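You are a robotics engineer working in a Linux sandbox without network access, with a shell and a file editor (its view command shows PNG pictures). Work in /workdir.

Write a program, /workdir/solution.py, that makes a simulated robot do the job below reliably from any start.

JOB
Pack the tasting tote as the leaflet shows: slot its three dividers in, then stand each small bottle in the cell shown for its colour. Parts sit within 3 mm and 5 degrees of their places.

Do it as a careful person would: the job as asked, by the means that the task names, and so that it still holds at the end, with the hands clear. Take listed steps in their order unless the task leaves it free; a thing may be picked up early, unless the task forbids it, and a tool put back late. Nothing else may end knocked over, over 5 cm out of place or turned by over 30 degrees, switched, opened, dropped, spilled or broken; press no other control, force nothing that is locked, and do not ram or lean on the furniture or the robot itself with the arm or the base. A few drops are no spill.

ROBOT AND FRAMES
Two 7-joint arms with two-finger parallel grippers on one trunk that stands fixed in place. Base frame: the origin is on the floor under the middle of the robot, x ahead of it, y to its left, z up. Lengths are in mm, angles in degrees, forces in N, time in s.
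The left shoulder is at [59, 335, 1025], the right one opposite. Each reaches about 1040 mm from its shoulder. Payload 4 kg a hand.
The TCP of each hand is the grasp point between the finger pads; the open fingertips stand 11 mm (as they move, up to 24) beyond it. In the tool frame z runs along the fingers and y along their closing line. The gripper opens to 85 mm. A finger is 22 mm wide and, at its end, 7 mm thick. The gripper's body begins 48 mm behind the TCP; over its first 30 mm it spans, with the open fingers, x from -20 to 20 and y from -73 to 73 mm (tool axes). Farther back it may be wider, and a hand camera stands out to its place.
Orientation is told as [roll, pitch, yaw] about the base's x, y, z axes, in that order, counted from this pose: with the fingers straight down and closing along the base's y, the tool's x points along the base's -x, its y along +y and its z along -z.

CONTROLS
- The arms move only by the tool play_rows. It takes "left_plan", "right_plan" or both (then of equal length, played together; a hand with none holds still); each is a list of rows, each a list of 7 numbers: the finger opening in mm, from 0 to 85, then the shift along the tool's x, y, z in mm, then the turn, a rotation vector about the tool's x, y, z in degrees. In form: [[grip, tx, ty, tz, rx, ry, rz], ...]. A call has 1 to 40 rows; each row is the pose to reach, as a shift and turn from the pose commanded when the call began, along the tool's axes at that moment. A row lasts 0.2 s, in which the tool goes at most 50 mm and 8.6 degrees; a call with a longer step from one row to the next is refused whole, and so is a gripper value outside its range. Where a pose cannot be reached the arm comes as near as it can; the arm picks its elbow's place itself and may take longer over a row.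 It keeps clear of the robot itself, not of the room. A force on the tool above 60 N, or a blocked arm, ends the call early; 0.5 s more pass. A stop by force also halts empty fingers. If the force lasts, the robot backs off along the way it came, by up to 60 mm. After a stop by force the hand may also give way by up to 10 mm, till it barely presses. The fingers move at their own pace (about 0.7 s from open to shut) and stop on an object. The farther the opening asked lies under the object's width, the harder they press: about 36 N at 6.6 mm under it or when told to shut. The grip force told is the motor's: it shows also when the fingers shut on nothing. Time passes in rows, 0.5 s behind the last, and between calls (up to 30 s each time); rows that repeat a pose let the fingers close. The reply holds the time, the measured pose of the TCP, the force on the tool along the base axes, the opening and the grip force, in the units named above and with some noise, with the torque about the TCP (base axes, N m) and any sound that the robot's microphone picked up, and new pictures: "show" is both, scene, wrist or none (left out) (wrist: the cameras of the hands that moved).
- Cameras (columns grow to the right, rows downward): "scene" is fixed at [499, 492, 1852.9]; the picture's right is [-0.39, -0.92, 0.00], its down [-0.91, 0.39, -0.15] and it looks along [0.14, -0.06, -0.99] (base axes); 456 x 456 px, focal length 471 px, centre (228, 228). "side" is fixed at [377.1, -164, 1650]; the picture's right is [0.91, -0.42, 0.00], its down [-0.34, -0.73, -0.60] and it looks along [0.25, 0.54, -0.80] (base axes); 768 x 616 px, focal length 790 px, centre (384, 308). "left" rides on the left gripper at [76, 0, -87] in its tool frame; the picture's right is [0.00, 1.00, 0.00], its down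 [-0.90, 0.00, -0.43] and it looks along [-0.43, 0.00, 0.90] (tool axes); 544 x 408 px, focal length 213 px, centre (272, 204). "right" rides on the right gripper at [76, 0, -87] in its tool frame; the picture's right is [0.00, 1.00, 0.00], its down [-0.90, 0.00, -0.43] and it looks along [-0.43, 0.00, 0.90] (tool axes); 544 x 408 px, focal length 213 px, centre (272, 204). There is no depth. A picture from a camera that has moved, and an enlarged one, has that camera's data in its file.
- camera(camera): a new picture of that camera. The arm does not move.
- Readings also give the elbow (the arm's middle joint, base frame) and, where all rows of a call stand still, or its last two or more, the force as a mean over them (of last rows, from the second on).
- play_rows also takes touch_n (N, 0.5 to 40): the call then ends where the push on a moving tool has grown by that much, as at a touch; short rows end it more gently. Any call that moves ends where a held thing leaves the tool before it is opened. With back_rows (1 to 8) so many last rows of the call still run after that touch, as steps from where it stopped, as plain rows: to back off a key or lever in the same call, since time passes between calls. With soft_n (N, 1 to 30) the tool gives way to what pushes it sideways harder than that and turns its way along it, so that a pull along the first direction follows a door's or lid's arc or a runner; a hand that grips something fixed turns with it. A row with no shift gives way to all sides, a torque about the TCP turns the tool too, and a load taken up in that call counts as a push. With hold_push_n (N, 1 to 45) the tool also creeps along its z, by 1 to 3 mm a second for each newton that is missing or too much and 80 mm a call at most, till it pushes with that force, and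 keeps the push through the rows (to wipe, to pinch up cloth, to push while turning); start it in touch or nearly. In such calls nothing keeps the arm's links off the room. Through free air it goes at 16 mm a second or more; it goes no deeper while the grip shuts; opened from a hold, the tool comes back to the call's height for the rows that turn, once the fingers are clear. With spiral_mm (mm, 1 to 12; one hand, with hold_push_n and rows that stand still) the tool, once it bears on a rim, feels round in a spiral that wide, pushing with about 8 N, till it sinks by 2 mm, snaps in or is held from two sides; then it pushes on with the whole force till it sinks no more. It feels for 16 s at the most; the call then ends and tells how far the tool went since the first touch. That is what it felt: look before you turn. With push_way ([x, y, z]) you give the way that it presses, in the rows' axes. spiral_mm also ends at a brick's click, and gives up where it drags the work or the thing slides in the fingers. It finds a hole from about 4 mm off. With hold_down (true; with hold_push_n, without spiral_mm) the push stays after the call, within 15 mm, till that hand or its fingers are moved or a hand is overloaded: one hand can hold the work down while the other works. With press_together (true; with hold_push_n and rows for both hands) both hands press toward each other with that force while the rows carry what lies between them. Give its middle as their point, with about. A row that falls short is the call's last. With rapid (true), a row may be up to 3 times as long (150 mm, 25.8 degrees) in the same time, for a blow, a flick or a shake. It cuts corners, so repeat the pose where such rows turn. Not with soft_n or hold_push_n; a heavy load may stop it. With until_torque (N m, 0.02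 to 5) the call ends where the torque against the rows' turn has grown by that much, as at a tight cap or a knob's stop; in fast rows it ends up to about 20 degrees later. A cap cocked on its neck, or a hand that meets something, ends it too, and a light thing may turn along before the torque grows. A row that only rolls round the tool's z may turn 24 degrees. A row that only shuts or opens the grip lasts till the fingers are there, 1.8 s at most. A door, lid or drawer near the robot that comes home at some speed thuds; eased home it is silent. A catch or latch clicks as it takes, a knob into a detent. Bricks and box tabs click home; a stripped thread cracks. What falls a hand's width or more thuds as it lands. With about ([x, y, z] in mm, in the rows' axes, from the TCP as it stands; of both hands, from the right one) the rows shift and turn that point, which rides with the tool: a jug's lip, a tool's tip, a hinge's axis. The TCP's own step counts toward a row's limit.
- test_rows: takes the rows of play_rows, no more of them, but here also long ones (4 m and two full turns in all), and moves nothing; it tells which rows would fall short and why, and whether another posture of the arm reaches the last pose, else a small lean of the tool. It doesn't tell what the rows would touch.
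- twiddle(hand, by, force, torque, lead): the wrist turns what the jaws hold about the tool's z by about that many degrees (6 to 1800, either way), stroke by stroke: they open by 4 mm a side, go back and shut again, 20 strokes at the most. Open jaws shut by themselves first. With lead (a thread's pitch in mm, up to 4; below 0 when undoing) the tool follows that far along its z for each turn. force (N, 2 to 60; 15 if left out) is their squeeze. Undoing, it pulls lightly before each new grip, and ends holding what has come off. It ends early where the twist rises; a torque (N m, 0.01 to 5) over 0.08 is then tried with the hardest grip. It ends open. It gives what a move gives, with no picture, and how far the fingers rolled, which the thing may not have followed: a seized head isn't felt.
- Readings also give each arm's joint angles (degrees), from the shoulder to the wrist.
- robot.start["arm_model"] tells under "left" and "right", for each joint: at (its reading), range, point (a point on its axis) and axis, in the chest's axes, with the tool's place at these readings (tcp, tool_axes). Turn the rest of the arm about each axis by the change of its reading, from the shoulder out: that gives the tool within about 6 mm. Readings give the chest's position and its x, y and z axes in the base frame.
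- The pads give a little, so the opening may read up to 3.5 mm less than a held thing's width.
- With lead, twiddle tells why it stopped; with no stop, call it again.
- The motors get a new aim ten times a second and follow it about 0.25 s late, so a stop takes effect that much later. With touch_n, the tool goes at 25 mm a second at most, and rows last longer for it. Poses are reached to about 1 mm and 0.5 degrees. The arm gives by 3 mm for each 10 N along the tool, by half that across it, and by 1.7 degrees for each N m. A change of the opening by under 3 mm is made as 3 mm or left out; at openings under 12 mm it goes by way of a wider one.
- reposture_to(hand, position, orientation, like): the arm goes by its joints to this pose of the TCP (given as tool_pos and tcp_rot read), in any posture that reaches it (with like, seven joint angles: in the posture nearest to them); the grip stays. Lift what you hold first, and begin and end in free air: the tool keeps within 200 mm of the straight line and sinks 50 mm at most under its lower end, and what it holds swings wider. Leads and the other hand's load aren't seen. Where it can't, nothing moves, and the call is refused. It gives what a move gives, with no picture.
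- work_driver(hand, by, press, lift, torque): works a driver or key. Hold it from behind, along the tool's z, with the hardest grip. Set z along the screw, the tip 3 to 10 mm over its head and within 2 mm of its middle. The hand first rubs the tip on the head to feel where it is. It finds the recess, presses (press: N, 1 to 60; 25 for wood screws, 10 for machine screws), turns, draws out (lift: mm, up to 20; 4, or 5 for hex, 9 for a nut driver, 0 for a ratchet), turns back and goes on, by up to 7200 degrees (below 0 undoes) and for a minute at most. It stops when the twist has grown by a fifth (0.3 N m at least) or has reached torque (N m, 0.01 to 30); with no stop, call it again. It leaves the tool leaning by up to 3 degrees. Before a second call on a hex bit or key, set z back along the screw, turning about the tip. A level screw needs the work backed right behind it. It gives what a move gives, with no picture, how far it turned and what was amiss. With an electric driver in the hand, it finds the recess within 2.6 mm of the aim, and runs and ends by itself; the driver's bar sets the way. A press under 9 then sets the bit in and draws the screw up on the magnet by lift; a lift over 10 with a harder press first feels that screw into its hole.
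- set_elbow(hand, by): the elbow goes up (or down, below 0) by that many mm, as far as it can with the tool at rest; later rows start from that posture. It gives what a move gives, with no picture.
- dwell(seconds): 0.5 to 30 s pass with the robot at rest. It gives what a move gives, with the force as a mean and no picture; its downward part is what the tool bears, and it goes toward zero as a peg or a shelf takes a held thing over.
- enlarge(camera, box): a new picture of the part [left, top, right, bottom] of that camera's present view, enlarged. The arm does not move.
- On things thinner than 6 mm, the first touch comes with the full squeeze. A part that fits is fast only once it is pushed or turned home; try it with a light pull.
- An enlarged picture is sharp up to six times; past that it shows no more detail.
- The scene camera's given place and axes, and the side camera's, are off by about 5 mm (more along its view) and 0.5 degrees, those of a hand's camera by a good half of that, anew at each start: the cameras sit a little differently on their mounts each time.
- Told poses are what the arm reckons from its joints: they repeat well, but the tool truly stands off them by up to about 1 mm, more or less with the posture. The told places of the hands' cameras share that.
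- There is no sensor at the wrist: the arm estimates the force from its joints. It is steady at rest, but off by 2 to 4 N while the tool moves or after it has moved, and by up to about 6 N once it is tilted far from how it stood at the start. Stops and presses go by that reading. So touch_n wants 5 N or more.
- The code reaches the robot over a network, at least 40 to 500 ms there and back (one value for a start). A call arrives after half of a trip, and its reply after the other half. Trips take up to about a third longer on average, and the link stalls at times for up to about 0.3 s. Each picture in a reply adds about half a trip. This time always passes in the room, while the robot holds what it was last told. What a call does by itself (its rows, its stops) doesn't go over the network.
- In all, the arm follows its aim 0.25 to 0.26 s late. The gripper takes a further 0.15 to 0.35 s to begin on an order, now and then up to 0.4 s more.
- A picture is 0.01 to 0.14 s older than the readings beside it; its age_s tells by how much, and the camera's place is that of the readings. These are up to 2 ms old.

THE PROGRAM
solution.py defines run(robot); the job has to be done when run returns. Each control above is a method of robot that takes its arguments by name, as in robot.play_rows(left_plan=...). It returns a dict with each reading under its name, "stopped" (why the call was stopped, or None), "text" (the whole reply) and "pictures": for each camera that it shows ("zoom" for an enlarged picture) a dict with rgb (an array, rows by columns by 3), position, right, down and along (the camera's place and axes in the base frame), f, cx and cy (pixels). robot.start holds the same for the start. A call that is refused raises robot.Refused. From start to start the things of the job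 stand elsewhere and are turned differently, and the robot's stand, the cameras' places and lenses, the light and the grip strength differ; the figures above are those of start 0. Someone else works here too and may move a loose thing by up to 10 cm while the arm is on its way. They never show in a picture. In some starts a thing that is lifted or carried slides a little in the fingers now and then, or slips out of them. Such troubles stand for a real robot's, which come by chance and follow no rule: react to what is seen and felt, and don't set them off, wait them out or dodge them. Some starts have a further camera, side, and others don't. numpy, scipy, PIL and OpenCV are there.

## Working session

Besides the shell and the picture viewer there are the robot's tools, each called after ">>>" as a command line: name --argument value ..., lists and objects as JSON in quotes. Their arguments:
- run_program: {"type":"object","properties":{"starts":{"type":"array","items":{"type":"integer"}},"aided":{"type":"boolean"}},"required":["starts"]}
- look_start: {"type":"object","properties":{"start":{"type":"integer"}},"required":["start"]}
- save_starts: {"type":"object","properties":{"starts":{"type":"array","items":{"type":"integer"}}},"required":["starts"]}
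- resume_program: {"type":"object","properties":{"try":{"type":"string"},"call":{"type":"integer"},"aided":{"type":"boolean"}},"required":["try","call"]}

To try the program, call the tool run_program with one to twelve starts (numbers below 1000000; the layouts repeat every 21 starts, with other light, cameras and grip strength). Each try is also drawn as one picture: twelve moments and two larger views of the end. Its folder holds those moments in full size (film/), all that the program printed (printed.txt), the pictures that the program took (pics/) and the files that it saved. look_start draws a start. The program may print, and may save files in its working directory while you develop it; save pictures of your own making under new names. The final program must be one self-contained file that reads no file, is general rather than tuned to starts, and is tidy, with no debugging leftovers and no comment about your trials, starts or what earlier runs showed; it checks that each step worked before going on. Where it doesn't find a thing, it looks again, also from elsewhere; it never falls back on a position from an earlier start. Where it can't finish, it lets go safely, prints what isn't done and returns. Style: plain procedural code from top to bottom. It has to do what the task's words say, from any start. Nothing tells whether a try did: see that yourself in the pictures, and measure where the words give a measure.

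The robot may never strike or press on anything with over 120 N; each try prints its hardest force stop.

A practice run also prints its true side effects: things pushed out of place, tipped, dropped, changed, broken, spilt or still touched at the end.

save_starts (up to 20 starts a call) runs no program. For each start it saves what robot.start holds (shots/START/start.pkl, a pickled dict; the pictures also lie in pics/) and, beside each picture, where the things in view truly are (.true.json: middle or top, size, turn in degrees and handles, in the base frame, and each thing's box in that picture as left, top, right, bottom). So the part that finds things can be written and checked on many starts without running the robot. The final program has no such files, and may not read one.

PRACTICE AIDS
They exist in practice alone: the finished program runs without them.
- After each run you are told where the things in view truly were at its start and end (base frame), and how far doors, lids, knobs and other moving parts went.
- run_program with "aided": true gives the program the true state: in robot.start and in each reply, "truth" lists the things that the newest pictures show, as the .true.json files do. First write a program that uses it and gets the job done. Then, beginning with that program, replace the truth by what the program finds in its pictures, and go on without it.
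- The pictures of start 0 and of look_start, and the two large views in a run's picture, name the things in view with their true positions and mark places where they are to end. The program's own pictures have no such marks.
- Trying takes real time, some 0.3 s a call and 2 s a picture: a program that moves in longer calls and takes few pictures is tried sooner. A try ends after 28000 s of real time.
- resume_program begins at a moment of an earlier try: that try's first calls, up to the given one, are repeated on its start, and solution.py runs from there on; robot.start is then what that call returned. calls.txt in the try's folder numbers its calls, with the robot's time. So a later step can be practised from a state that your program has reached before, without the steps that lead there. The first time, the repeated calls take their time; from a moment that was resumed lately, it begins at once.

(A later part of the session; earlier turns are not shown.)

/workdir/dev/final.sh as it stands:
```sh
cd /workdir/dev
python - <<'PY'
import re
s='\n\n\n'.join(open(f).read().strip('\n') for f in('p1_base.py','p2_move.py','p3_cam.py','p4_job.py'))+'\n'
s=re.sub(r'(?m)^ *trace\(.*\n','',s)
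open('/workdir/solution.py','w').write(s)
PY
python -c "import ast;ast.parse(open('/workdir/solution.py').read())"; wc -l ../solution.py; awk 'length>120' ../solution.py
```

```bash
cd /workdir; cat dev/p1_base.py dev/p2_move.py
```

```text
"""Pack the tasting tote: three dividers into their grooves, then six bottles into their cells.

The left hand does the work. The right hand stands aside, and its camera shows how each part
hangs in the left fingers. Things are found by their colours and then measured by their edges.
Lengths are in mm and angles in degrees. A pose is a 4 x 4 matrix. The record w holds the robot,
its hands, and all that is known of the things.
"""
from itertools import product
from types import SimpleNamespace

import cv2
import numpy as np
from scipy.ndimage import gaussian_filter1d, maximum_filter1d, uniform_filter1d
from scipy.spatial.transform import Rotation

# The parts, each in its own frame: origin in the middle of its underside, z up.
# The tote's long side runs along x, and its label faces -y.
TOTE_X, TOTE_Y, TOTE_Z, TOTE_WALL, TOTE_FLOOR = 93.5, 65.0, 88.0, 10.0, 8.0
PITCH = 57.0
STAND_FLOOR, STAND_PITCH = 8.0, 45.0
OUTLINE = {
    "short": [(-59.5, 0), (59.5, 0), (59.5, 92), (51.5, 100), (-51.5, 100), (-59.5, 92)],
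    "long": [(-88, 0), (88, 0), (88, 95), (51, 115), (20, 122), (-20, 122), (-51, 115), (-88, 95)],
}
SLOTS = {"short": [(0, 50, 94)], "long": [(-PITCH / 2, 10, 51), (PITCH / 2, 10, 51)]}
BODY_R, CAP_R = 24.6, 12.8
EXTENT = {"tote": (TOTE_X + 12, TOTE_Y, TOTE_Z), "stand": (75.0, 59.5, 28.0), "short": (59.5, 2.0, 100.0),
          "long": (88.0, 2.0, 122.0), "bottle": (BODY_R, BODY_R, 185.0)}

# The table's height, and the part of it that is searched.
TABLE, X_RANGE, Y_RANGE = 740.0, (480, 980), (-160, 900)
WORK_AREA = list(product(X_RANGE, Y_RANGE, (TABLE, TABLE + 190)))

# What things look like in shade and light, once a picture is balanced on the table's colour.
MATERIAL = {"tote": "wood", "stand": "wood", "short": "board", "long": "board", "bottle": "glass"}
COLOURS = ("red", "orange", "yellow", "green", "blue", "purple")
PAINTS = {
    "table": [(92, 106, 116), (60, 69, 75)],
    "wood": [(127, 105, 70), (180, 152, 108), (72, 56, 32)],
    "board": [(65, 44, 25), (43, 27, 11), (108, 76, 50)],
    "dark": [(29, 31, 26), (10, 12, 6), (30, 27, 17), (52, 52, 48), (44, 23, 31)],
    "paper": [(205, 202, 188), (115, 112, 102)],
    "red": [(149, 54, 49), (118, 32, 28), (170, 100, 94)],
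    "orange": [(137, 69, 17), (183, 114, 65), (166, 90, 34), (225, 155, 100)],
    "yellow": [(131, 105, 14), (185, 162, 75), (166, 137, 32), (218, 210, 130)],
    "green": [(92, 140, 88), (32, 69, 30), (62, 122, 60)],
    "blue": [(80, 105, 155), (22, 40, 72), (45, 77, 135), (130, 148, 195)],
    "purple": [(75, 42, 90), (45, 25, 54), (105, 78, 118)],
}

# The left arm: its build, the limits that it is kept within, and how far a camera may sit off its told place.
SHOULDER = np.array([59.0, 335.0, 1025.0])
UPPER_ARM, FOREARM, WRIST = 421.0, 314.5, 309.4
MAX_STRETCH, STEEPEST, MAX_BEND = 729.0, 80.0, 112.0
MOUNT_DOUBT = (2.5, 2.5, 3.5, 0.3, 0.3, 0.3)

# The fingers' opening around each thing, and the shifts that are tried in turn till a part goes in.
OPENING = {"short": 14.0, "long": 18.0, "bottle": 40.0, "tote": 24.0}
DITHER = [(0, 0), (0, 0), (0, 1.2), (0, -1.2), (2, 0), (-2, 0), (2, 1.5), (-2, -1.5), (2, -1.5), (-2, 1.5),
          (3.5, 0), (-3.5, 0)]

# The height of free travel, the working postures (position, orientation, joints), and two rounds of lookouts.
SAFE_HEIGHT, HEADROOM = TABLE + 265, 25.0
READY = {"right": ([540, -350, 1300], [0, 75, -110], [-45, 24, -11, 71, -69, 103, 99]),
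         "left": ([560, 600, 1150], [0, 20, 180], [-37, 23, -5, 62, -9, 79, 34])}
LOOKOUTS = [[(560, 600, 20), (560, 330, 22), (560, 60, 25)], [(650, 150, 35), (520, 400, 10), (600, 680, 30)]]


class Trouble(Exception):
    """A step failed in a way that the program cannot put right."""


# ---------------------------------------------------------------- geometry

def frame(x=0.0, y=0.0, z=0.0, yaw=0.0):
    c, s = np.cos(np.radians(yaw)), np.sin(np.radians(yaw))
    return np.array([[c, -s, 0, x], [s, c, 0, y], [0, 0, 1, z], [0, 0, 0, 1.0]])


def nudge(d):
    """The pose of a shift d[:3] and a turn by the rotation vector d[3:], or one for each row of d."""
    d = np.asarray(d, float)
    pose = np.tile(np.eye(4), d.shape[:-1] + (1, 1))
    pose[..., :3, :3] = Rotation.from_rotvec(np.radians(d[..., 3:])).as_matrix()
    pose[..., :3, 3] = d[..., :3]
    return pose


def offset(a, b):
    """Shift and rotation vector that lead from pose a to pose b, in the axes of a."""
    d = np.linalg.inv(a) @ b
    return np.r_[d[:3, 3], Rotation.from_matrix(d[:3, :3]).as_rotvec(degrees=True)]


def apply(pose, points):
    return np.asarray(points, float) @ pose[:3, :3].T + pose[:3, 3]


def raised(pose, dz):
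    return frame(z=dz) @ pose


def withdrawn(pose, distance):
    """The tool's pose, shifted upwards as steeply as the plane between its pads allows."""
    up = np.array([0, 0, 1.0]) - pose[2, 1] * pose[:3, 1]
    return frame(*(distance * up / max(np.linalg.norm(up), 1e-6))) @ pose


def heading(pose):
    """The compass direction of a pose's x axis."""
    return np.degrees(np.arctan2(pose[1, 0], pose[0, 0]))


def bearing(origin, point):
    return np.degrees(np.arctan2(point[1] - origin[1], point[0] - origin[0]))


def wrap(angle, period=360.0):
    return (angle + period / 2) % period - period / 2


def blend(a, b, t):
    """The pose part way from a to b. It never turns through the back."""
    tilt_a, tilt_b = (np.linalg.inv(frame(*p[:3, 3], heading(p))) @ p for p in (a, b))
    level = frame(*(a[:3, 3] + t * (b[:3, 3] - a[:3, 3])), heading(a) + t * (heading(b) - heading(a)))
    return level @ tilt_a @ nudge(t * offset(tilt_a, tilt_b))


def hand_pose(point, azimuth, lean):
    """The fingers point down and lean towards the azimuth; the camera is on that side."""
    return frame(*point, azimuth) @ nudge([0, 0, 0, 0, -lean, 0]) @ np.diag([1.0, -1, -1, 1])


# ---------------------------------------------------------------- solids

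def box(pose, centre, half):
    """A solid is told by its inverse pose, its half sizes and whether it is round."""
    return np.linalg.inv(pose @ frame(*centre)), np.array(half, float), False


def drum(pose, radius, low, high):
    return (np.linalg.inv(pose @ frame(z=(low + high) / 2)),
            np.array([radius, radius, (high - low) / 2]), True)


def solids(kind, pose):
    if kind == "bottle":
        return [drum(pose, BODY_R, 0, 120), drum(pose, 19, 120, 133), drum(pose, CAP_R, 133, 185)]
    if kind == "short":
        return [box(pose, (0, 0, 50), (59.5, 2, 50))]
    if kind == "long":
        return [box(pose, (0, 0, z / 2), (x, 2, z / 2)) for x, z in ((88, 99), (72, 110), (50, 122))]
    if kind == "stand":
        x, y, z = EXTENT[kind]
        return [box(pose, (0, 0, z / 2), (x, y, z / 2))]
    t, z = TOTE_WALL / 2, TOTE_Z / 2
    return ([box(pose, (0, s * (TOTE_Y - t), z), (TOTE_X, t, z)) for s in (-1, 1)]
            + [box(pose, (s * (TOTE_X - t), 0, z), (t, TOTE_Y, z)) for s in (-1, 1)]
            + [box(pose, (s * (TOTE_X + 6), 0, 66), (6, 42, 8)) for s in (-1, 1)])


def stand_slots():
    """The poses of the dividers in their stand, where they lean a little."""
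    return [nudge([0, k * STAND_PITCH, STAND_FLOOR, -2, 0, 0]) for k in (-1, 0, 1)]


def where(thing):
    """A thing's pose in the base frame. Its own pose counts from what it is on."""
    return thing.pose if thing.on is None else where(thing.on) @ thing.pose


def fallen(thing):
    """Whether a thing is neither in a slot, seat or hand nor upright on the table."""
    return thing.on is None and (thing.kind in OUTLINE or thing.pose[2, 2] < 0.99)


def known(w):
    """The things whose place is known."""
    return [t for t in [w.tote, w.stand] + w.parts if t.pose is not None and (t.on is None or t.on.pose is not None)]


def neighbours(w, thing):
    """All other things whose place is known, but for those that go with this one or are in the fingers."""
    return [t for t in known(w) if t is not thing and t.on is not thing and t.on is not w.grip]


def solids_of(things):
    return [solid for thing in things for solid in solids(thing.kind, where(thing))]


def surroundings(w, without=None):
    return solids_of(t for t in known(w) if t is not without)


def hand_balls(opening):
    """The gripper, its camera and the wrist as balls (x, y, z, radius) in the tool frame."""
    y = opening / 2
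    knuckle = np.sqrt(57.5 ** 2 - (y - 5.7) ** 2) - 77.5
    balls = []
    for s in (-1, 1):
        for x in (-7.5, 0, 7.5):
            balls += [(x, s * (y + 3.5), knuckle + z, 3.7) for z in range(41, 6, -6)]
            balls += [(x, s * (y + 10), knuckle + z, 3.7) for z in range(34, 3, -6)]
        for t in np.linspace(0, 1, 6):
            balls += [(x, s * ((y + 7.5) * (1 - t) + 13.2 * t), knuckle * (1 - t) - 77.5 * t, 7)
                      for x in (-13, 0, 13)]
            balls += [(x, s * ((y + 27.5) * (1 - t) + 62 * t), (knuckle - 6.5) * (1 - t) - 72 * t, 7)
                      for x in (-7, 7)]
        balls += [(0, s * (y + 17), knuckle - 3, 8), (0, s * 45, -82, 18), (0, s * 15, -68, 20),
                  (62, s * 22, -160, 28), (-48, s * 10, -88, 22)]
    balls += [(0, 0, -68, 20), (0, 0, -100, 40), (-48, 0, -112, 26), (84, 0, -102, 22), (55, 0, -112, 14)]
    balls += [(0, 0, z, 47) for z in range(-140, -321, -30)]
    return np.array(balls)


def part_balls(kind):
    """A part as balls in its own frame."""
    if kind == "bottle":
        foot = [(20 * np.cos(a), 20 * np.sin(a), 4, 4.6) for a in np.arange(12) * np.pi / 6]
        return np.array(foot + [(0, 0, z, BODY_R) for z in range(25, 116, 15)]
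                        + [(0, 0, z, CAP_R) for z in (145, 160, 172)])
    half = OUTLINE[kind][1][0] - 2
    return np.array([(x, 0, z, 2.0) for x in np.linspace(-half, half, 11) for z in range(2, 100, 19)])


def placed(pose, balls):
    return np.c_[apply(pose, balls[:, :3]), balls[:, 3]]


def gaps(balls, solid):
    inverse, half, is_round = solid
    q = np.abs(apply(inverse, balls[:, :3]))
    q = np.c_[np.hypot(q[:, 0], q[:, 1]), q[:, 2]] - half[1:] if is_round else q - half
    return np.linalg.norm(np.maximum(q, 0), axis=1) + np.minimum(q.max(1), 0) - balls[:, 3]


def clearance(balls, obstacles):
    """The least gap between the balls and the solids."""
    return min(gaps(balls, solid).min() for solid in obstacles)


def rise_needed(balls, obstacles):
    """How far each ball has to rise to pass well over the table and the solids beneath it."""
    floor = np.full(len(balls), TABLE)
    for solid in obstacles:
        pose = np.linalg.inv(solid[0])
        beneath = gaps(balls * (1, 1, 0, 1) + (0, 0, pose[2, 3], 0), solid) < 13
        floor[beneath] = np.maximum(floor[beneath], pose[2, 3] + np.abs(pose[2, :3]) @ solid[1])
    return floor + HEADROOM - balls[:, 2] + balls[:, 3]


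def ranges(eye, rays, obstacles):
    """How many times its own length each ray goes from the eye before it meets a solid."""
    nearest = np.full(len(rays), 1e6)
    for inverse, half, is_round in obstacles:
        a, d = apply(inverse, eye), inverse[:3, :3] @ rays.T + 1e-9
        t0, t1 = (-half - a)[:, None] / d, (half - a)[:, None] / d
        enter, leave = np.maximum(np.minimum(t0, t1).max(0), 0), np.maximum(t0, t1).min(0)
        hit = enter < leave
        if is_round:
            enter = np.clip(-(a[:2] @ d[:2]) / (d[:2] ** 2).sum(0), enter, leave)
            hit &= np.hypot(*(a[:2, None] + enter * d[:2])) < half[0]
        nearest[hit] = np.minimum(nearest, enter)[hit]
    return nearest


def hidden(eye, points, obstacles, balls):
    """Which of the points a solid or a ball hides from the eye."""
    length = np.linalg.norm(points - eye, axis=1)
    centres = balls[:, :3] - eye
    along = (points - eye) / length[:, None] @ centres.T
    crossed = ((centres ** 2).sum(1) - along ** 2 < balls[:, 3] ** 2) & (along > 0) & (along < length[:, None])
    return crossed.any(1) | (ranges(eye, points - eye, obstacles) < 1 - 1 / length)
# ---------------------------------------------------------------- moving

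def note(w, reply):
    """Keep the newest readings."""
    for hand in (w.left, w.right):
        if hand.name + "_tool_pos" in reply:
            turn = Rotation.from_euler("xyz", reply[hand.name + "_tcp_rot"], degrees=True)
            hand.pose = frame(*reply[hand.name + "_tool_pos"])
            hand.pose[:3, :3] = turn.as_matrix() @ np.diag([-1.0, 1, -1])
            hand.width = reply[hand.name + "_grip_width"]


def move(w, path, grip, speed=40.0, hand=None, **options):
    """Go through the poses on straight lines, at speed mm a row. Returns why the arm stopped short, or None."""
    hand = hand or w.left
    steps, last = [], hand.aim
    for goal in path:
        d = offset(last, goal)
        count = int(np.ceil(max(np.linalg.norm(d[:3]) / speed, np.linalg.norm(d[3:]) / 8, 0.5)))
        steps += [last @ nudge(d * (k + 1) / count) for k in range(count)]
        last = goal
    while steps:
        rows = []
        while steps and len(rows) < 38 and (not rows or np.linalg.norm(rows[-1][4:]) < 150):
            last = steps.pop(0)
            rows.append([float(np.clip(grip, 0, 85)), *offset(hand.aim, last).tolist()])
        reply = w.robot.play_rows(**{hand.name + "_plan": rows + rows[-1:] * 2}, **options)
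        note(w, reply)
        lag = offset(last, hand.pose)
        if reply["stopped"] or np.linalg.norm(lag[:3]) > 6 or np.linalg.norm(lag[3:]) > 2.5:
            hand.aim = hand.pose
            return reply["stopped"] or "the pose is out of reach"
        hand.aim = last @ nudge(lag * 0.4)
    return None


def must_move(w, path, grip, speed=40.0, hand=None):
    """Move an empty hand. Late word of a part that has left it is no reason to stop."""
    stopped = move(w, path, grip, speed, hand)
    if stopped and "left the tool" in stopped:
        stopped = move(w, path[-1:], grip, speed, hand)
    if stopped:
        raise Trouble(f"the arm was stopped on its way: {stopped}")


def set_grip(w, grip):
    """Open or shut the left fingers where they are. Returns the opening."""
    note(w, w.robot.play_rows(left_plan=[[float(grip), 0, 0, 0, 0, 0, 0]] * 3))
    return w.left.width


def rise(w, grip):
    """Lift the empty left hand above everything."""
    heights = np.linspace(0, SAFE_HEIGHT - w.left.aim[2, 3], 5)
    if heights[-1] > 5:
        must_move(w, [within_reach(raised(w.left.aim, h)) for h in heights[1:]], grip)


def travel(w, goal):
    """Take the empty left hand, open, to a pose above everything."""
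    rise(w, w.left.width)
    start, goal = w.left.aim, within_reach(goal)
    d = offset(start, goal)
    count = int(max(np.linalg.norm(d[:3]) / 70, np.linalg.norm(d[3:]) / 15, abs(heading(goal) - heading(start)) / 15))
    must_move(w, [within_reach(blend(start, goal, t)) for t in np.linspace(0, 1, count + 2)[1:]], 85)


def get_ready(w, hand):
    """Lift a hand and take the arm to its working posture."""
    must_move(w, [raised(hand.aim, max(0, SAFE_HEIGHT + 95 - hand.aim[2, 3]))], 85, hand=hand)
    position, orientation, joints = READY[hand.name]
    note(w, w.robot.reposture_to(hand=hand.name, position=position, orientation=orientation, like=joints))
    hand.aim = hand.pose


# ---------------------------------------------------------------- planning

def wrist_offset(pose):
    """The way from the left shoulder to the wrist."""
    return pose[:3, 3] - WRIST * pose[:3, 2] - SHOULDER


def wrist_bend(pose):
    """The angle between the forearm and the fingers, with the elbow up."""
    d = wrist_offset(pose)
    length = min(np.linalg.norm(d), UPPER_ARM + FOREARM - 1)
    inner = np.arccos(np.clip((FOREARM ** 2 + length ** 2 - UPPER_ARM ** 2) / (2 * FOREARM * length), -1, 1))
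    slope = np.arcsin(np.clip(d[2] / length, -1, 1)) - inner
    forearm = np.r_[d[:2] / np.hypot(d[0], d[1]) * np.cos(slope), np.sin(slope)]
    return np.degrees(np.arccos(np.clip(forearm @ pose[:3, 2], -1, 1)))


def within_reach(pose):
    """The pose, shifted level so that the arm is not stretched out, upright, or bent too far at the wrist."""
    d = wrist_offset(pose)
    level = np.hypot(d[0], d[1])
    elbow = UPPER_ARM * np.array([np.cos(np.radians(STEEPEST)), np.sin(np.radians(STEEPEST))])
    nearest = elbow[0] + np.sqrt(max(0, FOREARM ** 2 - (d[2] - elbow[1]) ** 2))
    farthest = np.sqrt(max(0, MAX_STRETCH ** 2 - d[2] ** 2))
    for inwards in range(0, 100, 5):
        shifted = frame(*(d[:2] * ((np.clip(level, nearest, farthest) - inwards) / level - 1))) @ pose
        if wrist_bend(shifted) < MAX_BEND:
            break
    return shifted


def strain(pose):
    """A cost for postures near the arm's limits."""
    d, bend = wrist_offset(pose), wrist_bend(pose)
    length, twist = np.linalg.norm(d), abs(wrap(heading(pose) - bearing((0, 0), d)))
    return (max(0, length - 700) * 0.15 + max(0, 330 - length) * 0.3 + max(0, 25 - bend)
            + max(0, bend - 105) * 3 + max(0, twist - 100) + twist * 0.03)


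def column(pose, straight):
    """Poses from one straight upwards and then on to a safe height, or None where out of reach."""
    if abs(wrap(heading(pose) - bearing(SHOULDER, pose[:3, 3]))) > 115 or abs(pose[2, 1]) > 0.85:
        return None
    poses = [withdrawn(pose, distance) for distance in (0, 20, straight)]
    if not all(np.allclose(within_reach(p), p) for p in poses):
        return None
    heights = np.linspace(0, max(HEADROOM, SAFE_HEIGHT - poses[2][2, 3]), 4)
    return poses + [within_reach(raised(poses[2], h)) for h in heights[1:]]


def column_cost(poses, opening, obstacles):
    """How poor a column is for the open hand."""
    if poses is None:
        return np.inf
    hand = hand_balls(opening)
    balls = np.vstack([placed(p, hand) for p in poses])
    gap = min(clearance(balls, obstacles), (balls[:, 2] - balls[:, 3]).min() - TABLE)
    drawn = np.linalg.norm(poses[-1][:2, 3] - poses[2][:2, 3])
    if gap < 1.5:
        return np.inf
    return (max(0, 10 - gap) ** 2 * 0.5 + drawn * 0.3 + 30 * abs(poses[0][2, 1])
            + max(strain(poses[0]), strain(poses[-1])) + 0.5 * strain(poses[2]))


def grasps(part):
    """The tool's possible poses in a part's frame, as (cost, pose, opening). A fallen part is offered more."""
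    opening = OPENING[part.kind]
    if part.kind == "bottle" and fallen(part):
        return [(0.2 * abs(abs(lean) - 60) + back, hand_pose((0, 0, z), 0, lean) @ frame(z=-back), width)
                for z, width in ((85, 64), (50, 64), (170, opening)) for back in (3, 13)
                for lean in range(-135, 136, 15) if abs(lean) >= 30]
    if part.kind == "bottle":
        return [(0.5 * abs(lean - 25) + 10 - depth, hand_pose((-2, 0, 185 - depth), 0, lean), opening)
                for lean in range(10, 61, 5) for depth in (10, 4)]
    top = np.array(OUTLINE[part.kind][2:])[::-1]
    leans, xs, depths = range(0, 51, 5), (0, -15, 15), (6, 0)
    if fallen(part):
        leans, xs, depths = range(-50, 51, 10), np.linspace(top[0, 0] + 13, top[-1, 0] - 13, 9), (6, 0, -10)
    return [(0.4 * abs(lean - 5) + 0.6 * abs(x) + 2 * (6 - depth),
             hand_pose((x, 0, np.interp(x, *top.T) - depth), 0, lean), opening)
            for lean in leans for x in xs for depth in depths]


def nearest_way(kind, pose, like):
    """Of the poses that leave a part looking the same, the one turned most like the given pose."""
    turn = heading(np.linalg.inv(pose) @ like)
    return pose @ frame(yaw=turn if kind == "bottle" else turn - wrap(turn, 180))


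def entry_height(kind):
    """How far above its seat a part hangs just clear of what it goes into."""
    return {"short": TOTE_Z - TOTE_FLOOR, "long": EXTENT["short"][2], "bottle": EXTENT["long"][2]}[kind] + 8


def best_column(kind, places, grasp, opening, straight, obstacles):
    """The cheapest column over one of the places, with the part turned any way that looks the same: (cost, poses)."""
    columns = [column(place @ frame(yaw=turn) @ grasp, straight)
               for place in places for turn in range(0, 360, 15 if kind == "bottle" else 180)]
    costs = [column_cost(poses, opening, obstacles) for poses in columns]
    return min(costs), columns[int(np.argmin(costs))]


def free_spots(w, part, lying):
    """A few poses for a bottle on the bare table, with room around it."""
    spots = [frame(x, y, TABLE) for x in range(X_RANGE[0] + 60, 760, 50) for y in range(0, 750, 50)]
    if lying:
        spots = [spot @ frame(40, 0, BODY_R, turn) @ nudge([-90, 0, 0, 0, 90, 0])
                 for spot in spots for turn in range(90, 271, 45)]
    obstacles = surroundings(w, without=part)
    room = np.array([min(clearance(placed(spot, part_balls("bottle")), obstacles), 70) for spot in spots])
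    distances = np.linalg.norm([spot[:2, 3] - where(part)[:2, 3] for spot in spots], axis=1)
    return [spots[k] for k in np.argsort(distances - 12 * room)[:8]]


def stance(w, part):
    """The pose in which a part is gripped. A divider that leans in its stand is taken as upright, near its top."""
    if part.on is not w.stand:
        return where(part)
    x, y, _ = apply(part.pose, (0, 0, EXTENT[part.kind][2]))
    lean = wrap(y, STAND_PITCH)
    return w.stand.pose @ frame(x, y - lean + np.clip(lean, -2.5, 2.5), STAND_FLOOR)


def plan_move(w, part, places, entry):
    """Choose one grasp that serves both for taking the part and for setting it in one of the places."""
    obstacles = surroundings(w, without=part)
    around = surroundings(w) if fallen(part) else obstacles
    lift = entry_height(part.kind) if part.on is w.tote or fallen(part) and part.kind != "bottle" else 40
    best, least = None, np.inf
    for cost, grasp, opening in sorted(grasps(part), key=lambda g: g[0]):
        if cost >= least:
            break
        take_cost, taking = best_column(part.kind, [stance(w, part)], grasp, opening, lift, around)
        if cost + take_cost < least:
            put_cost, putting = best_column(part.kind, places, grasp, opening, entry, obstacles)
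            if cost + take_cost + put_cost < least:
                least = cost + take_cost + put_cost
                best = SimpleNamespace(grasp=grasp, opening=opening, take=taking, lift=lift,
                                       goal=putting[0] @ np.linalg.inv(grasp), direct=False)
    return best


def plan_part(w, part):
    """Plan a part's way to its seat, or None. A bottle that cannot go there directly goes to a better spot."""
    plan = None
    if part.kind != "bottle" or not fallen(part):
        plan = plan_move(w, part, [w.tote.pose @ part.seat], entry_height(part.kind))
    if plan:
        plan.direct = True
    elif part.kind == "bottle":
        for lying in (False, True):
            plan = plan or plan_move(w, part, free_spots(w, part, lying), 40)
    return plan


def route(start, goal, radius, obstacles, count):
    """Points of a smooth, short way over the table that passes over other things as little as it can."""
    t = np.linspace(0, 1, count)[:, None]
    sizes = np.linspace(0, 0.5 * np.linalg.norm(goal - start), 400)[:, None, None]
    first, second = np.random.default_rng(0).normal(size=(2, 400, 1, 2)) * sizes
    ways = start + t * (goal - start) + 3 * t * (1 - t) * ((1 - t) * first + t * second)
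    balls = np.insert(ways, [2, 2], [TABLE + HEADROOM + radius, radius + 3], axis=2)
    toll = 1 + (rise_needed(balls.reshape(-1, 4), obstacles).reshape(-1, count) / 60) ** 2
    toll += 10 * ((ways[..., 0] < X_RANGE[0] + 40) | (ways[..., 0] > max(start[0], goal[0]) + 40))
    lengths = np.linalg.norm(np.gradient(ways, axis=1), axis=2)
    return ways[np.argmin((toll * lengths).sum(1))]


def carry_path(w, part, start, goal):
    """Tool poses that carry the held part low over the bare table, and higher where things stand."""
    obstacles = surroundings(w, without=part)
    balls = np.vstack([hand_balls(w.left.width), placed(w.grip.pose @ part.pose, part_balls(part.kind))])
    turn = max(np.linalg.norm(offset(start, goal)[3:]), abs(heading(goal) - heading(start)))
    count = 3 + int(np.linalg.norm(goal[:2, 3] - start[:2, 3]) / 20 + turn / 20)
    points = route(start[:2, 3], goal[:2, 3], EXTENT[part.kind][0], obstacles, count)
    poses = [blend(start, goal, t) for t in np.linspace(-0.25, 1.1, count).clip(0, 1)]
    along = np.r_[0, np.cumsum(np.linalg.norm(np.diff(points, axis=0), axis=1))]
    needed = np.r_[start[2, 3], np.full(count - 2, TABLE), goal[2, 3]]
    for _ in range(4):
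        heights = maximum_filter1d((needed - 3 * np.abs(along - along[:, None])).max(1), 3)
        for pose, point, height in zip(poses, points, heights):
            pose[:3, 3] = *point, height
        path = [within_reach(pose) for pose in poses]
        needs = rise_needed(np.vstack([placed(pose, balls) for pose in path]), obstacles).reshape(count, -1).max(1)
        needed = np.where(needs > 0, heights + needs, needed)
    return path + [goal]
```

```bash
cd /workdir; cat dev/p3_cam.py
```

```text
# ---------------------------------------------------------------- pictures

def camera_pose(picture):
    pose = frame(*picture["position"])
    axes = np.array([picture["right"], picture["down"], picture["along"]]).T
    pose[:3, :3] = Rotation.from_matrix(axes).as_matrix()
    return pose


def look(w, hand, around=None):
    """Take a picture with a hand's camera, enlarged so that it just holds the given points."""
    if around is None:
        return make_view(w, hand, w.robot.camera(camera=hand.name)["pictures"][hand.name])
    first = w.robot.start["pictures"][hand.name]
    q = apply(np.linalg.inv(hand.pose @ hand.camera), around)
    pixels = q[:, :2] / np.maximum(q[:, 2:], 1) * first["f"] + (first["cx"], first["cy"])
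    full = np.array(first["rgb"].shape[1::-1], float)
    half = full / 2 * np.clip((np.ptp(pixels, axis=0) / full).max(), 1 / 6, 1)
    if half[0] > 0.45 * full[0]:
        return look(w, hand)
    middle = np.clip((pixels.min(0) + pixels.max(0)) / 2, half, full - half)
    reply = w.robot.enlarge(camera=hand.name, box=np.r_[middle - half, middle + half].tolist())
    return make_view(w, hand, reply["pictures"]["zoom"])


def make_view(w, hand, picture):
    """A picture ready for use. Its place is taken from the tool's, since the two move as one."""
    told = camera_pose(picture)
    told[:3, 3] = (hand.pose @ hand.camera)[:3, 3]
    view = SimpleNamespace(hand=hand, told=told, rgb=picture["rgb"].astype(np.float32), paints=None,
                           f=picture["f"], centre=np.array([picture["cx"], picture["cy"]]) - 0.5,
                           fingers=placed(w.left.pose, hand_balls(w.left.width)),
                           free=(picture["rgb"].max(2) < 252).astype(np.float32))
    pixels, q = project(view, view.fingers[:, :3])
    for (u, v), depth, radius in zip(pixels, q[:, 2], view.fingers[:, 3]):
        if depth > 1.5 * radius:
            cv2.circle(view.free, (int(u), int(v)), int(1.15 * radius * view.f / depth), 0, -1)
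    palm, _ = project(view, apply(hand.pose, (20, 0, -48)))
    view.free[max(0, int(palm[1])):] = 0
    return view


def eye_pose(view):
    """The camera's pose, corrected by what has been learnt of its mount."""
    return view.told @ view.hand.mount


def project(view, points):
    """The pixels of points, and the points in the camera's frame."""
    q = apply(np.linalg.inv(eye_pose(view)), points)
    return q[..., :2] / np.maximum(q[..., 2:], 1) * view.f + view.centre, q


def inside(view, pixels, margin=0):
    return ((pixels >= margin) & (pixels <= np.array(view.rgb.shape[1::-1]) - 1 - margin)).all(-1)


def sample(image, pixels):
    """The image's values at an array of pixels (rows, columns, 2)."""
    return cv2.remap(image, pixels.astype(np.float32), None, cv2.INTER_LINEAR, borderMode=cv2.BORDER_REPLICATE)


def bounds(thing, margin):
    """The corners of a box around a thing."""
    x, y, z = EXTENT[thing.kind]
    return apply(where(thing), [(i * (x + margin), j * (y + margin), k)
                                for i in (-1, 1) for j in (-1, 1) for k in (-margin / 2, z + margin / 2)])


# ---------------------------------------------------------------- finding things by colour

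def balance(view):
    """Take a camera's colour gains from the table top, the bluer part of the work area."""
    pixels, _ = project(view, np.mgrid[X_RANGE[0]:X_RANGE[1]:10, Y_RANGE[0]:Y_RANGE[1]:10, TABLE:TABLE + 1]
                        .reshape(3, -1).T)
    colours = sample(view.rgb, pixels[None, inside(view, pixels)])[0]
    blueness = (colours[:, 2] - colours[:, 0]) / (colours.sum(1) + 60)
    view.hand.gain = np.array(PAINTS["table"][0]) / np.median(colours[blueness > np.percentile(blueness, 40)], 0)


def tint(rgb):
    """Two measures of hue and a weak one of brightness."""
    return np.log(np.asarray(rgb, np.float32) + 10) @ np.float32([[1, 0, 0.1], [-1, -1, 0.1], [0, 1, 0.1]])


def paint(view, names):
    """For each pixel, how likely it shows one of the named paints."""
    if view.paints is None:
        seen = tint(cv2.GaussianBlur(view.rgb, None, 0.7) * view.hand.gain)
        miss = np.array([np.min([((seen - t) ** 2).sum(-1) for t in tint(shades)], 0)
                         for shades in PAINTS.values()])
        odds = np.exp((miss.min(0) - miss) / 0.01)
        view.paints = dict(zip(PAINTS, odds / odds.sum(0)))
    if tuple(names) not in view.paints:
        view.paints[tuple(names)] = sum(view.paints[name] for name in names)
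    return view.paints[tuple(names)]


def screen(w, views, thing):
    """Note for each pixel how far a thing can be told there: others may hide it, or look like it."""
    others = neighbours(w, thing)
    alike = [t for t in others if MATERIAL[t.kind] == MATERIAL[thing.kind] != "glass"]
    for view in views:
        eye, (height, width) = eye_pose(view), view.free.shape
        pixels = np.stack(np.meshgrid(np.arange(1, width, 3), np.arange(1, height, 3)), -1)
        rays = np.insert((pixels.reshape(-1, 2) - view.centre) / view.f, 2, 1, axis=1) @ eye[:3, :3].T
        depth, twin = (ranges(eye[:3, 3], rays, solids_of(things)).reshape(pixels.shape[:2])
                       for things in (others, alike))
        depth = cv2.erode(depth * (twin > 1e5), np.ones((3, 3)))
        depth = cv2.resize(depth, (width, height), interpolation=cv2.INTER_NEAREST) * view.free
        view.limit = np.pad(depth[1:-1, 1:-1], 1)


def likeness(views, groups, poses):
    """For each pose, how well the groups of marks (points, paints) fall on their paints. Unseen, it is 0.3."""
    if len(poses) > 4000:
        return np.concatenate([likeness(views, groups, poses[k:k + 4000]) for k in range(0, len(poses), 4000)])
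    total = 0
    for points, names in groups:
        hits = seen = 0
        for view in views:
            into = (np.linalg.inv(eye_pose(view)) @ poses)[:, :3].astype(np.float32)
            q = into @ np.c_[points, np.ones(len(points))].T.astype(np.float32)
            pixels = q[:, :2] / np.maximum(q[:, 2:], 1) * view.f + view.centre[:, None] + 0.5
            u, v = (pixels[:, k].clip(0, view.limit.shape[1 - k] - 1).astype(int) for k in (0, 1))
            shown = (0 < q[:, 2]) & (q[:, 2] < view.limit[v, u])
            hits = hits + (paint(view, names)[v, u] * shown).sum(1)
            seen = seen + shown.sum(1)
        unseen = np.maximum(0.5 * len(views) * len(points) - seen, 0)
        total += len(points) * (hits + 0.3 * unseen) / (seen + unseen)
    return total / sum(len(points) for points, _ in groups)


def pose_grid(xs, ys, z, yaws):
    poses = np.array([frame(z=z, yaw=yaw) for yaw in yaws])[None].repeat(len(xs) * len(ys), 0)
    poses[:, :, :2, 3] = np.stack(np.meshgrid(xs, ys), -1).reshape(-1, 1, 2)
    return poses.reshape(-1, 4, 4)


def climb(views, groups, pose, spread):
    """Improve a pose by trying ever smaller changes. Returns the score and the pose."""
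    random = np.random.default_rng(0)
    for scale in (1, 0.7, 0.5, 0.35, 0.25, 0.15):
        steps = random.normal(size=(300, 6)) * spread * scale
        scores = likeness(views, groups, pose @ nudge(steps))
        pose = pose @ nudge(steps[np.argsort(scores)[-15:]].mean(0))
    return likeness(views, groups, pose[None])[0], pose


def search(views, groups, poses, spread):
    """The best score and pose, starting from a list of rough poses."""
    scores = likeness(views, groups, poses)
    found = []
    for _ in range(4):
        best = poses[np.argmax(scores)]
        found.append(climb(views, groups, best, np.array(spread)))
        scores[(np.linalg.norm(poses[:, :3, 3] - best[:3, 3], axis=1) < 25)
               & (np.abs(poses[:, :3, :3] - best[:3, :3]).max((1, 2)) < 0.5)] = 0
    return max(found, key=lambda f: f[0])


def ring(radius, z, count=8):
    angles = np.arange(count) * 2 * np.pi / count
    return np.c_[radius * np.cos(angles), radius * np.sin(angles), np.full(count, z)]


def border(corners, step):
    """Points along a closed polygon."""
    corners = np.array(corners, float)
    return np.vstack([np.linspace(a, b, int(np.ceil(np.linalg.norm(b - a) / step)), endpoint=False)
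                      for a, b in zip(corners, np.roll(corners, -1, 0))])


def rectangle(x, y, z):
    return [(-x, -y, z), (x, -y, z), (x, y, z), (-x, y, z)]


def marks(w, thing):
    """Points on a thing, each with the paints that may show there."""
    if thing.kind == "bottle":
        return [(np.vstack([ring(9, 183), ring(9, 166), ring(9, 148)]), [thing.colour]),
                (ring(21, 108), [thing.colour, "dark"]), (ring(18, 20), [thing.colour, "dark", "paper"])]
    if thing.kind in OUTLINE:
        middle = np.array([0, 0, EXTENT[thing.kind][2] / 2])
        edge = border([(x, 0, z) for x, z in OUTLINE[thing.kind]], 35) - middle
        return [(middle + np.vstack([edge * 0.9, edge[::2] * 0.55]), ["board"]),
                (middle + edge * 1.15, [name for name in PAINTS if name != "board"])]
    x, y, z = (TOTE_X, TOTE_Y, TOTE_Z) if thing.kind == "tote" else EXTENT["stand"]
    carried = [part for part in w.parts if part.on is thing]
    names = ["wood"] + ["board"] * bool(carried)
    names += [name for part in carried if part.kind == "bottle" for name in (part.colour, "dark")]
    found = [(np.vstack([border(rectangle(x - 3, y - 3, z), 30), border(rectangle(x - 4, y - 4, 4), 60),
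                         rectangle(x / 2, y / 2, z)]), list(set(names)))]
    for part in carried:
        points, names = marks(w, part)[0]
        found.append((apply(part.pose, points[points[:, 2] > z]), names))
        if thing.kind == "stand" and part.kind == "long":
            ears = [(x, 0, height) for x in (-82, -74, 74, 82) for height in (10, 35, 60, 85)]
            found.append((apply(frame(yaw=180) @ part.pose, ears), [name for name in PAINTS if name != "board"]))
    return found


# ---------------------------------------------------------------- measuring things by their edges

def line(a, b):
    """Points along a straight edge, without its ends."""
    a, b = np.array(a, float), np.array(b, float)
    count = max(7, int(np.linalg.norm(b - a) / 2.5))
    return a + (b - a) * ((np.arange(count) + 1) / (count + 1))[:, None]


def prism_edges(corners, depth, eye):
    """The edges of a convex prism that face the eye."""
    corners, depth = np.array(corners, float), np.array(depth, float)
    following = np.roll(corners, -1, 0)
    outward = np.cross(following - corners, depth)
    outward *= np.sign(((corners - corners.mean(0)) * outward).sum(1))[:, None]
    side_seen = ((eye - corners) * outward).sum(1) > 0
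    lines = []
    for shift, face_seen in ((0, (eye - corners[0]) @ depth < 0), (depth, (eye - corners[0] - depth) @ depth > 0)):
        lines += [line(a + shift, b + shift) for a, b, seen in zip(corners, following, side_seen) if seen or face_seen]
    return lines + [line(a, a + depth) for a, seen in zip(corners, side_seen ^ np.roll(side_seen, 1)) if seen]


def bottle_edges(eye):
    """The top of the cap, the sides of cap and body, and the bands around them."""
    towards, distance = np.arctan2(eye[1], eye[0]), np.hypot(eye[0], eye[1])

    def arc(radius, z, first, last):
        angles = towards + np.linspace(first, last, int(radius * (last - first) / 2.5) + 3)
        return np.c_[radius * np.cos(angles), radius * np.sin(angles), np.full(len(angles), z)]

    lines = [arc(CAP_R, 185, -3.1, 3.1)]
    for radius, top, bands in ((CAP_R, 185, [140]), (BODY_R, 100, [2.5, 22, 97.5])):
        half = np.arccos(min(1, radius / distance))
        if distance - radius > 0.2 * (eye[2] - top):
            lines += [arc(radius, z, -0.85 * half, 0.85 * half) for z in bands]
            lines += [line(end, (*end[:2], top)) for end in arc(radius, bands[0], -half, half)[[0, -1]]]
    if eye[2] - 103 > 3 * distance:
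        lines += [arc(BODY_R, 103, 1.0, 2.3), arc(BODY_R, 103, -2.3, -1.0)]
    return lines


def edges(kind, eye):
    """A thing's edges as rows of points in its own frame, as seen from the eye."""
    if kind == "bottle":
        return bottle_edges(eye)
    if kind in OUTLINE:
        slots = [line((x + side, np.copysign(2, eye[1]), low), (x + side, np.copysign(2, eye[1]), high))
                 for x, low, high in SLOTS[kind] for side in (-2.6, 2.6)]
        return prism_edges([(x, -2, z) for x, z in OUTLINE[kind]], (0, 4, 0), eye) + slots * bool(abs(eye[1]) > 60)
    x, y, z = (TOTE_X, TOTE_Y, TOTE_Z) if kind == "tote" else EXTENT["stand"]
    return prism_edges(rectangle(x, y, 0), (0, 0, z), eye)


def leverage(view, pose, points, normals):
    """How far edge points move across their edges, in pixels, as the thing and as the camera moves."""
    _, q = project(view, apply(pose, points))
    pull = np.c_[normals, -(normals * q[:, :2]).sum(1) / q[:, 2]] * (view.f / q[:, 2:])
    own = pull @ eye_pose(view)[:3, :3].T @ pose[:3, :3]
    return np.c_[own, np.radians(np.cross(points, own))], -np.c_[pull, np.radians(np.cross(q, pull))]


def scan(w, view, thing, pieces, reach):
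    """Read the contrast across the visible edges of pieces that move with a thing, up to reach mm away."""
    pose, eye = where(thing), eye_pose(view)[:3, 3]
    scale = view.f / np.linalg.norm(bounds(pieces[0], 0).mean(0) - eye)
    steps = np.arange(-int(2 * reach * scale) - 8, int(2 * reach * scale) + 9) / 2
    rows = []
    for piece in pieces:
        place = where(piece)
        lines = [apply(place, e) for e in edges(piece.kind, apply(np.linalg.inv(place), eye))]
        blocked = hidden(eye, np.vstack(lines), surroundings(w, piece), view.fingers)
        for points, unseen in zip(lines, np.split(blocked, np.cumsum([len(e) for e in lines]))):
            pixels, q = project(view, points)
            along = np.gradient(pixels, axis=0)
            length = np.linalg.norm(along, axis=1)
            seen = ~unseen & inside(view, pixels, 3) & (q[:, 2] > 30)
            seen &= length > 0.2 * scale * np.linalg.norm(points[1] - points[0])
            if seen.sum() < 3:
                continue
            normals = along[seen, ::-1] * (1, -1) / length[seen, None]
            colours = sample(view.rgb, pixels[seen, None] + steps[:, None] * normals[:, None])
            slope = gaussian_filter1d(uniform_filter1d(colours, 3, axis=0), 2, axis=1, order=1)
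            contrast = 2 * np.linalg.norm(slope, axis=2) / (colours.mean((1, 2))[:, None] + 25)
            rows.append((apply(np.linalg.inv(pose), points[seen]), normals, (normals * pixels[seen]).sum(1), contrast))
    if not rows:
        return None
    points, normals, levels, contrast = map(np.concatenate, zip(*rows))
    return SimpleNamespace(view=view, points=points, normals=normals, levels=levels, contrast=contrast,
                           steps=steps, scale=scale)


def lock_on(w, views, thing, pieces, spread):
    """Move a thing, within the spread, to where most of its edges lie on edges in the pictures."""
    spread = np.array(spread, float)
    lever = np.array([1, 1, 1, 2, 2, 1.6])
    axes = [np.linspace(-s, s, 2 * int(s * k) + 1) * (s * k >= 1) for s, k in zip(spread, lever)]
    tries = np.stack(np.meshgrid(*axes), -1).reshape(-1, 6)
    score = -1e-3 * np.abs(tries).sum(1)
    for found in filter(None, (scan(w, view, thing, pieces, (spread * lever).sum()) for view in views)):
        strength = gaussian_filter1d(found.contrast / (found.contrast + 0.06), found.scale, axis=1)
        for row, rates in zip(strength, leverage(found.view, where(thing), found.points, found.normals)[0]):
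            score += row.take(np.rint(2 * (tries @ rates - found.steps[0])).astype(int), mode="clip")
    thing.pose = thing.pose @ nudge(tries[np.argmax(score)])


def match(found):
    """Shift each scanned point's level onto the nearest clear edge, and weigh it."""
    c = found.contrast
    peaks = (c[:, 1:-1] > c[:, :-2]) & (c[:, 1:-1] >= c[:, 2:]) & (c[:, 1:-1] > 0.02)
    appeal = peaks * np.sqrt(c[:, 1:-1]) * np.exp(-0.5 * (found.steps[1:-1] / (1 + found.scale)) ** 2)
    k = appeal.argmax(1) + 1
    before, peak, after = (c[np.arange(len(c)), k + i] for i in (-1, 0, 1))
    fraction = ((after - before) / np.maximum(2 * (2 * peak - before - after), 1e-9)).clip(-0.5, 0.5)
    found.levels = found.levels + found.steps[k] + fraction / 2
    found.weights = peaks.any(1) * peak / (peak + 0.03)
    return found


def adjust(thing, matches, doubt, hands=(), looseness=1.0):
    """Least squares for a thing's pose, and for some hands' camera mounts, near their present values.

    Returns the share of the edge points that fit."""
    prior = 1 / np.maximum(np.r_[doubt, looseness * np.tile(MOUNT_DOUBT, len(hands))], 1e-4) ** 2
    moved, fitting = np.zeros(len(prior)), [[False]]
    for softness in (6, 3, 1.5, 1, 1):
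        normal, gain, fitting = np.diag(prior), -prior * moved, [[False]]
        for found in matches:
            pose, noise = where(thing), 0.4 + 0.3 * found.scale
            pixels, _ = project(found.view, apply(pose, found.points))
            miss = (found.levels - (pixels * found.normals).sum(1)) / noise
            by_thing, by_camera = leverage(found.view, pose, found.points, found.normals)
            rows = np.hstack([by_thing] + [by_camera * (hand is found.view.hand) for hand in hands]) / noise
            weights = 0.1 * found.weights / (1 + (miss / softness) ** 2)
            normal += rows.T @ (rows * weights[:, None])
            gain += rows.T @ (miss * weights)
            fitting.append((np.abs(miss) < 1.5) & (found.weights > 0))
        step = np.linalg.solve(normal, gain)
        moved += step
        thing.pose = thing.pose @ nudge(step[:6])
        for hand, change in zip(hands, step[6:].reshape(-1, 6)):
            hand.mount = hand.mount @ nudge(change)
    return np.concatenate(fitting).mean()


def edge_matches(w, views, thing, pieces):
    return [match(found) for found in (scan(w, view, thing, pieces, 2) for view in views) if found]


def measure(w, views, thing, spread, pieces=None):
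    """Fit a thing to its edges. The spread tells how far it may be off, along and about its axes.

    Returns the share of its edges that are found."""
    pieces = pieces or [thing]
    lock_on(w, views, thing, pieces, spread)
    for _ in range(3):
        share = adjust(thing, edge_matches(w, views, thing, pieces), np.array(spread) / 2)
    return share
```

```bash
cd /workdir; sh dev/final.sh; python dev/lint.py; grep -n "trace\|_tb\|pickle\|open(" solution.py; cp solution.py dev/final_b.py; grep -n "for _ in range(5)" -A6 solution.py | head -20; sed -n '/^def choose/,/^def locate/p' solution.py
```

```text
1504 ../solution.py
unused top {'run'}
['frame', 'apply', 'raised', 'bearing', 'wrap', 'drum', 'solids', 'solids_of', 'surroundings', 'placed', 'gaps', 'camera_pose', 'inside', 'pose_grid', 'ring', 'rectangle', 'edge_matches']
1299:    for _ in range(5):
1300-        stopped = move(w, [raised(goal, 1 if part.kind == "bottle" else -3)], 0, 5, touch_n=8)
1301-        miss = apply(w.left.pose, bottom) - apply(goal, bottom)
1302-        if stopped or part.kind != "bottle" or np.linalg.norm(miss[:2]) < 0.7:
1303-            break
1304-    return w.left.pose[2, 3] - goal[2, 3]
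1305-
def choose(part, found, least):
    """Give a part the best of the places found (merit, what it is on, pose), if that is good enough."""
    _, part.on, part.pose = max([(least, None, None)] + found, key=lambda f: f[0])
    return part.pose is not None


def locate(w, views, part, least):
```

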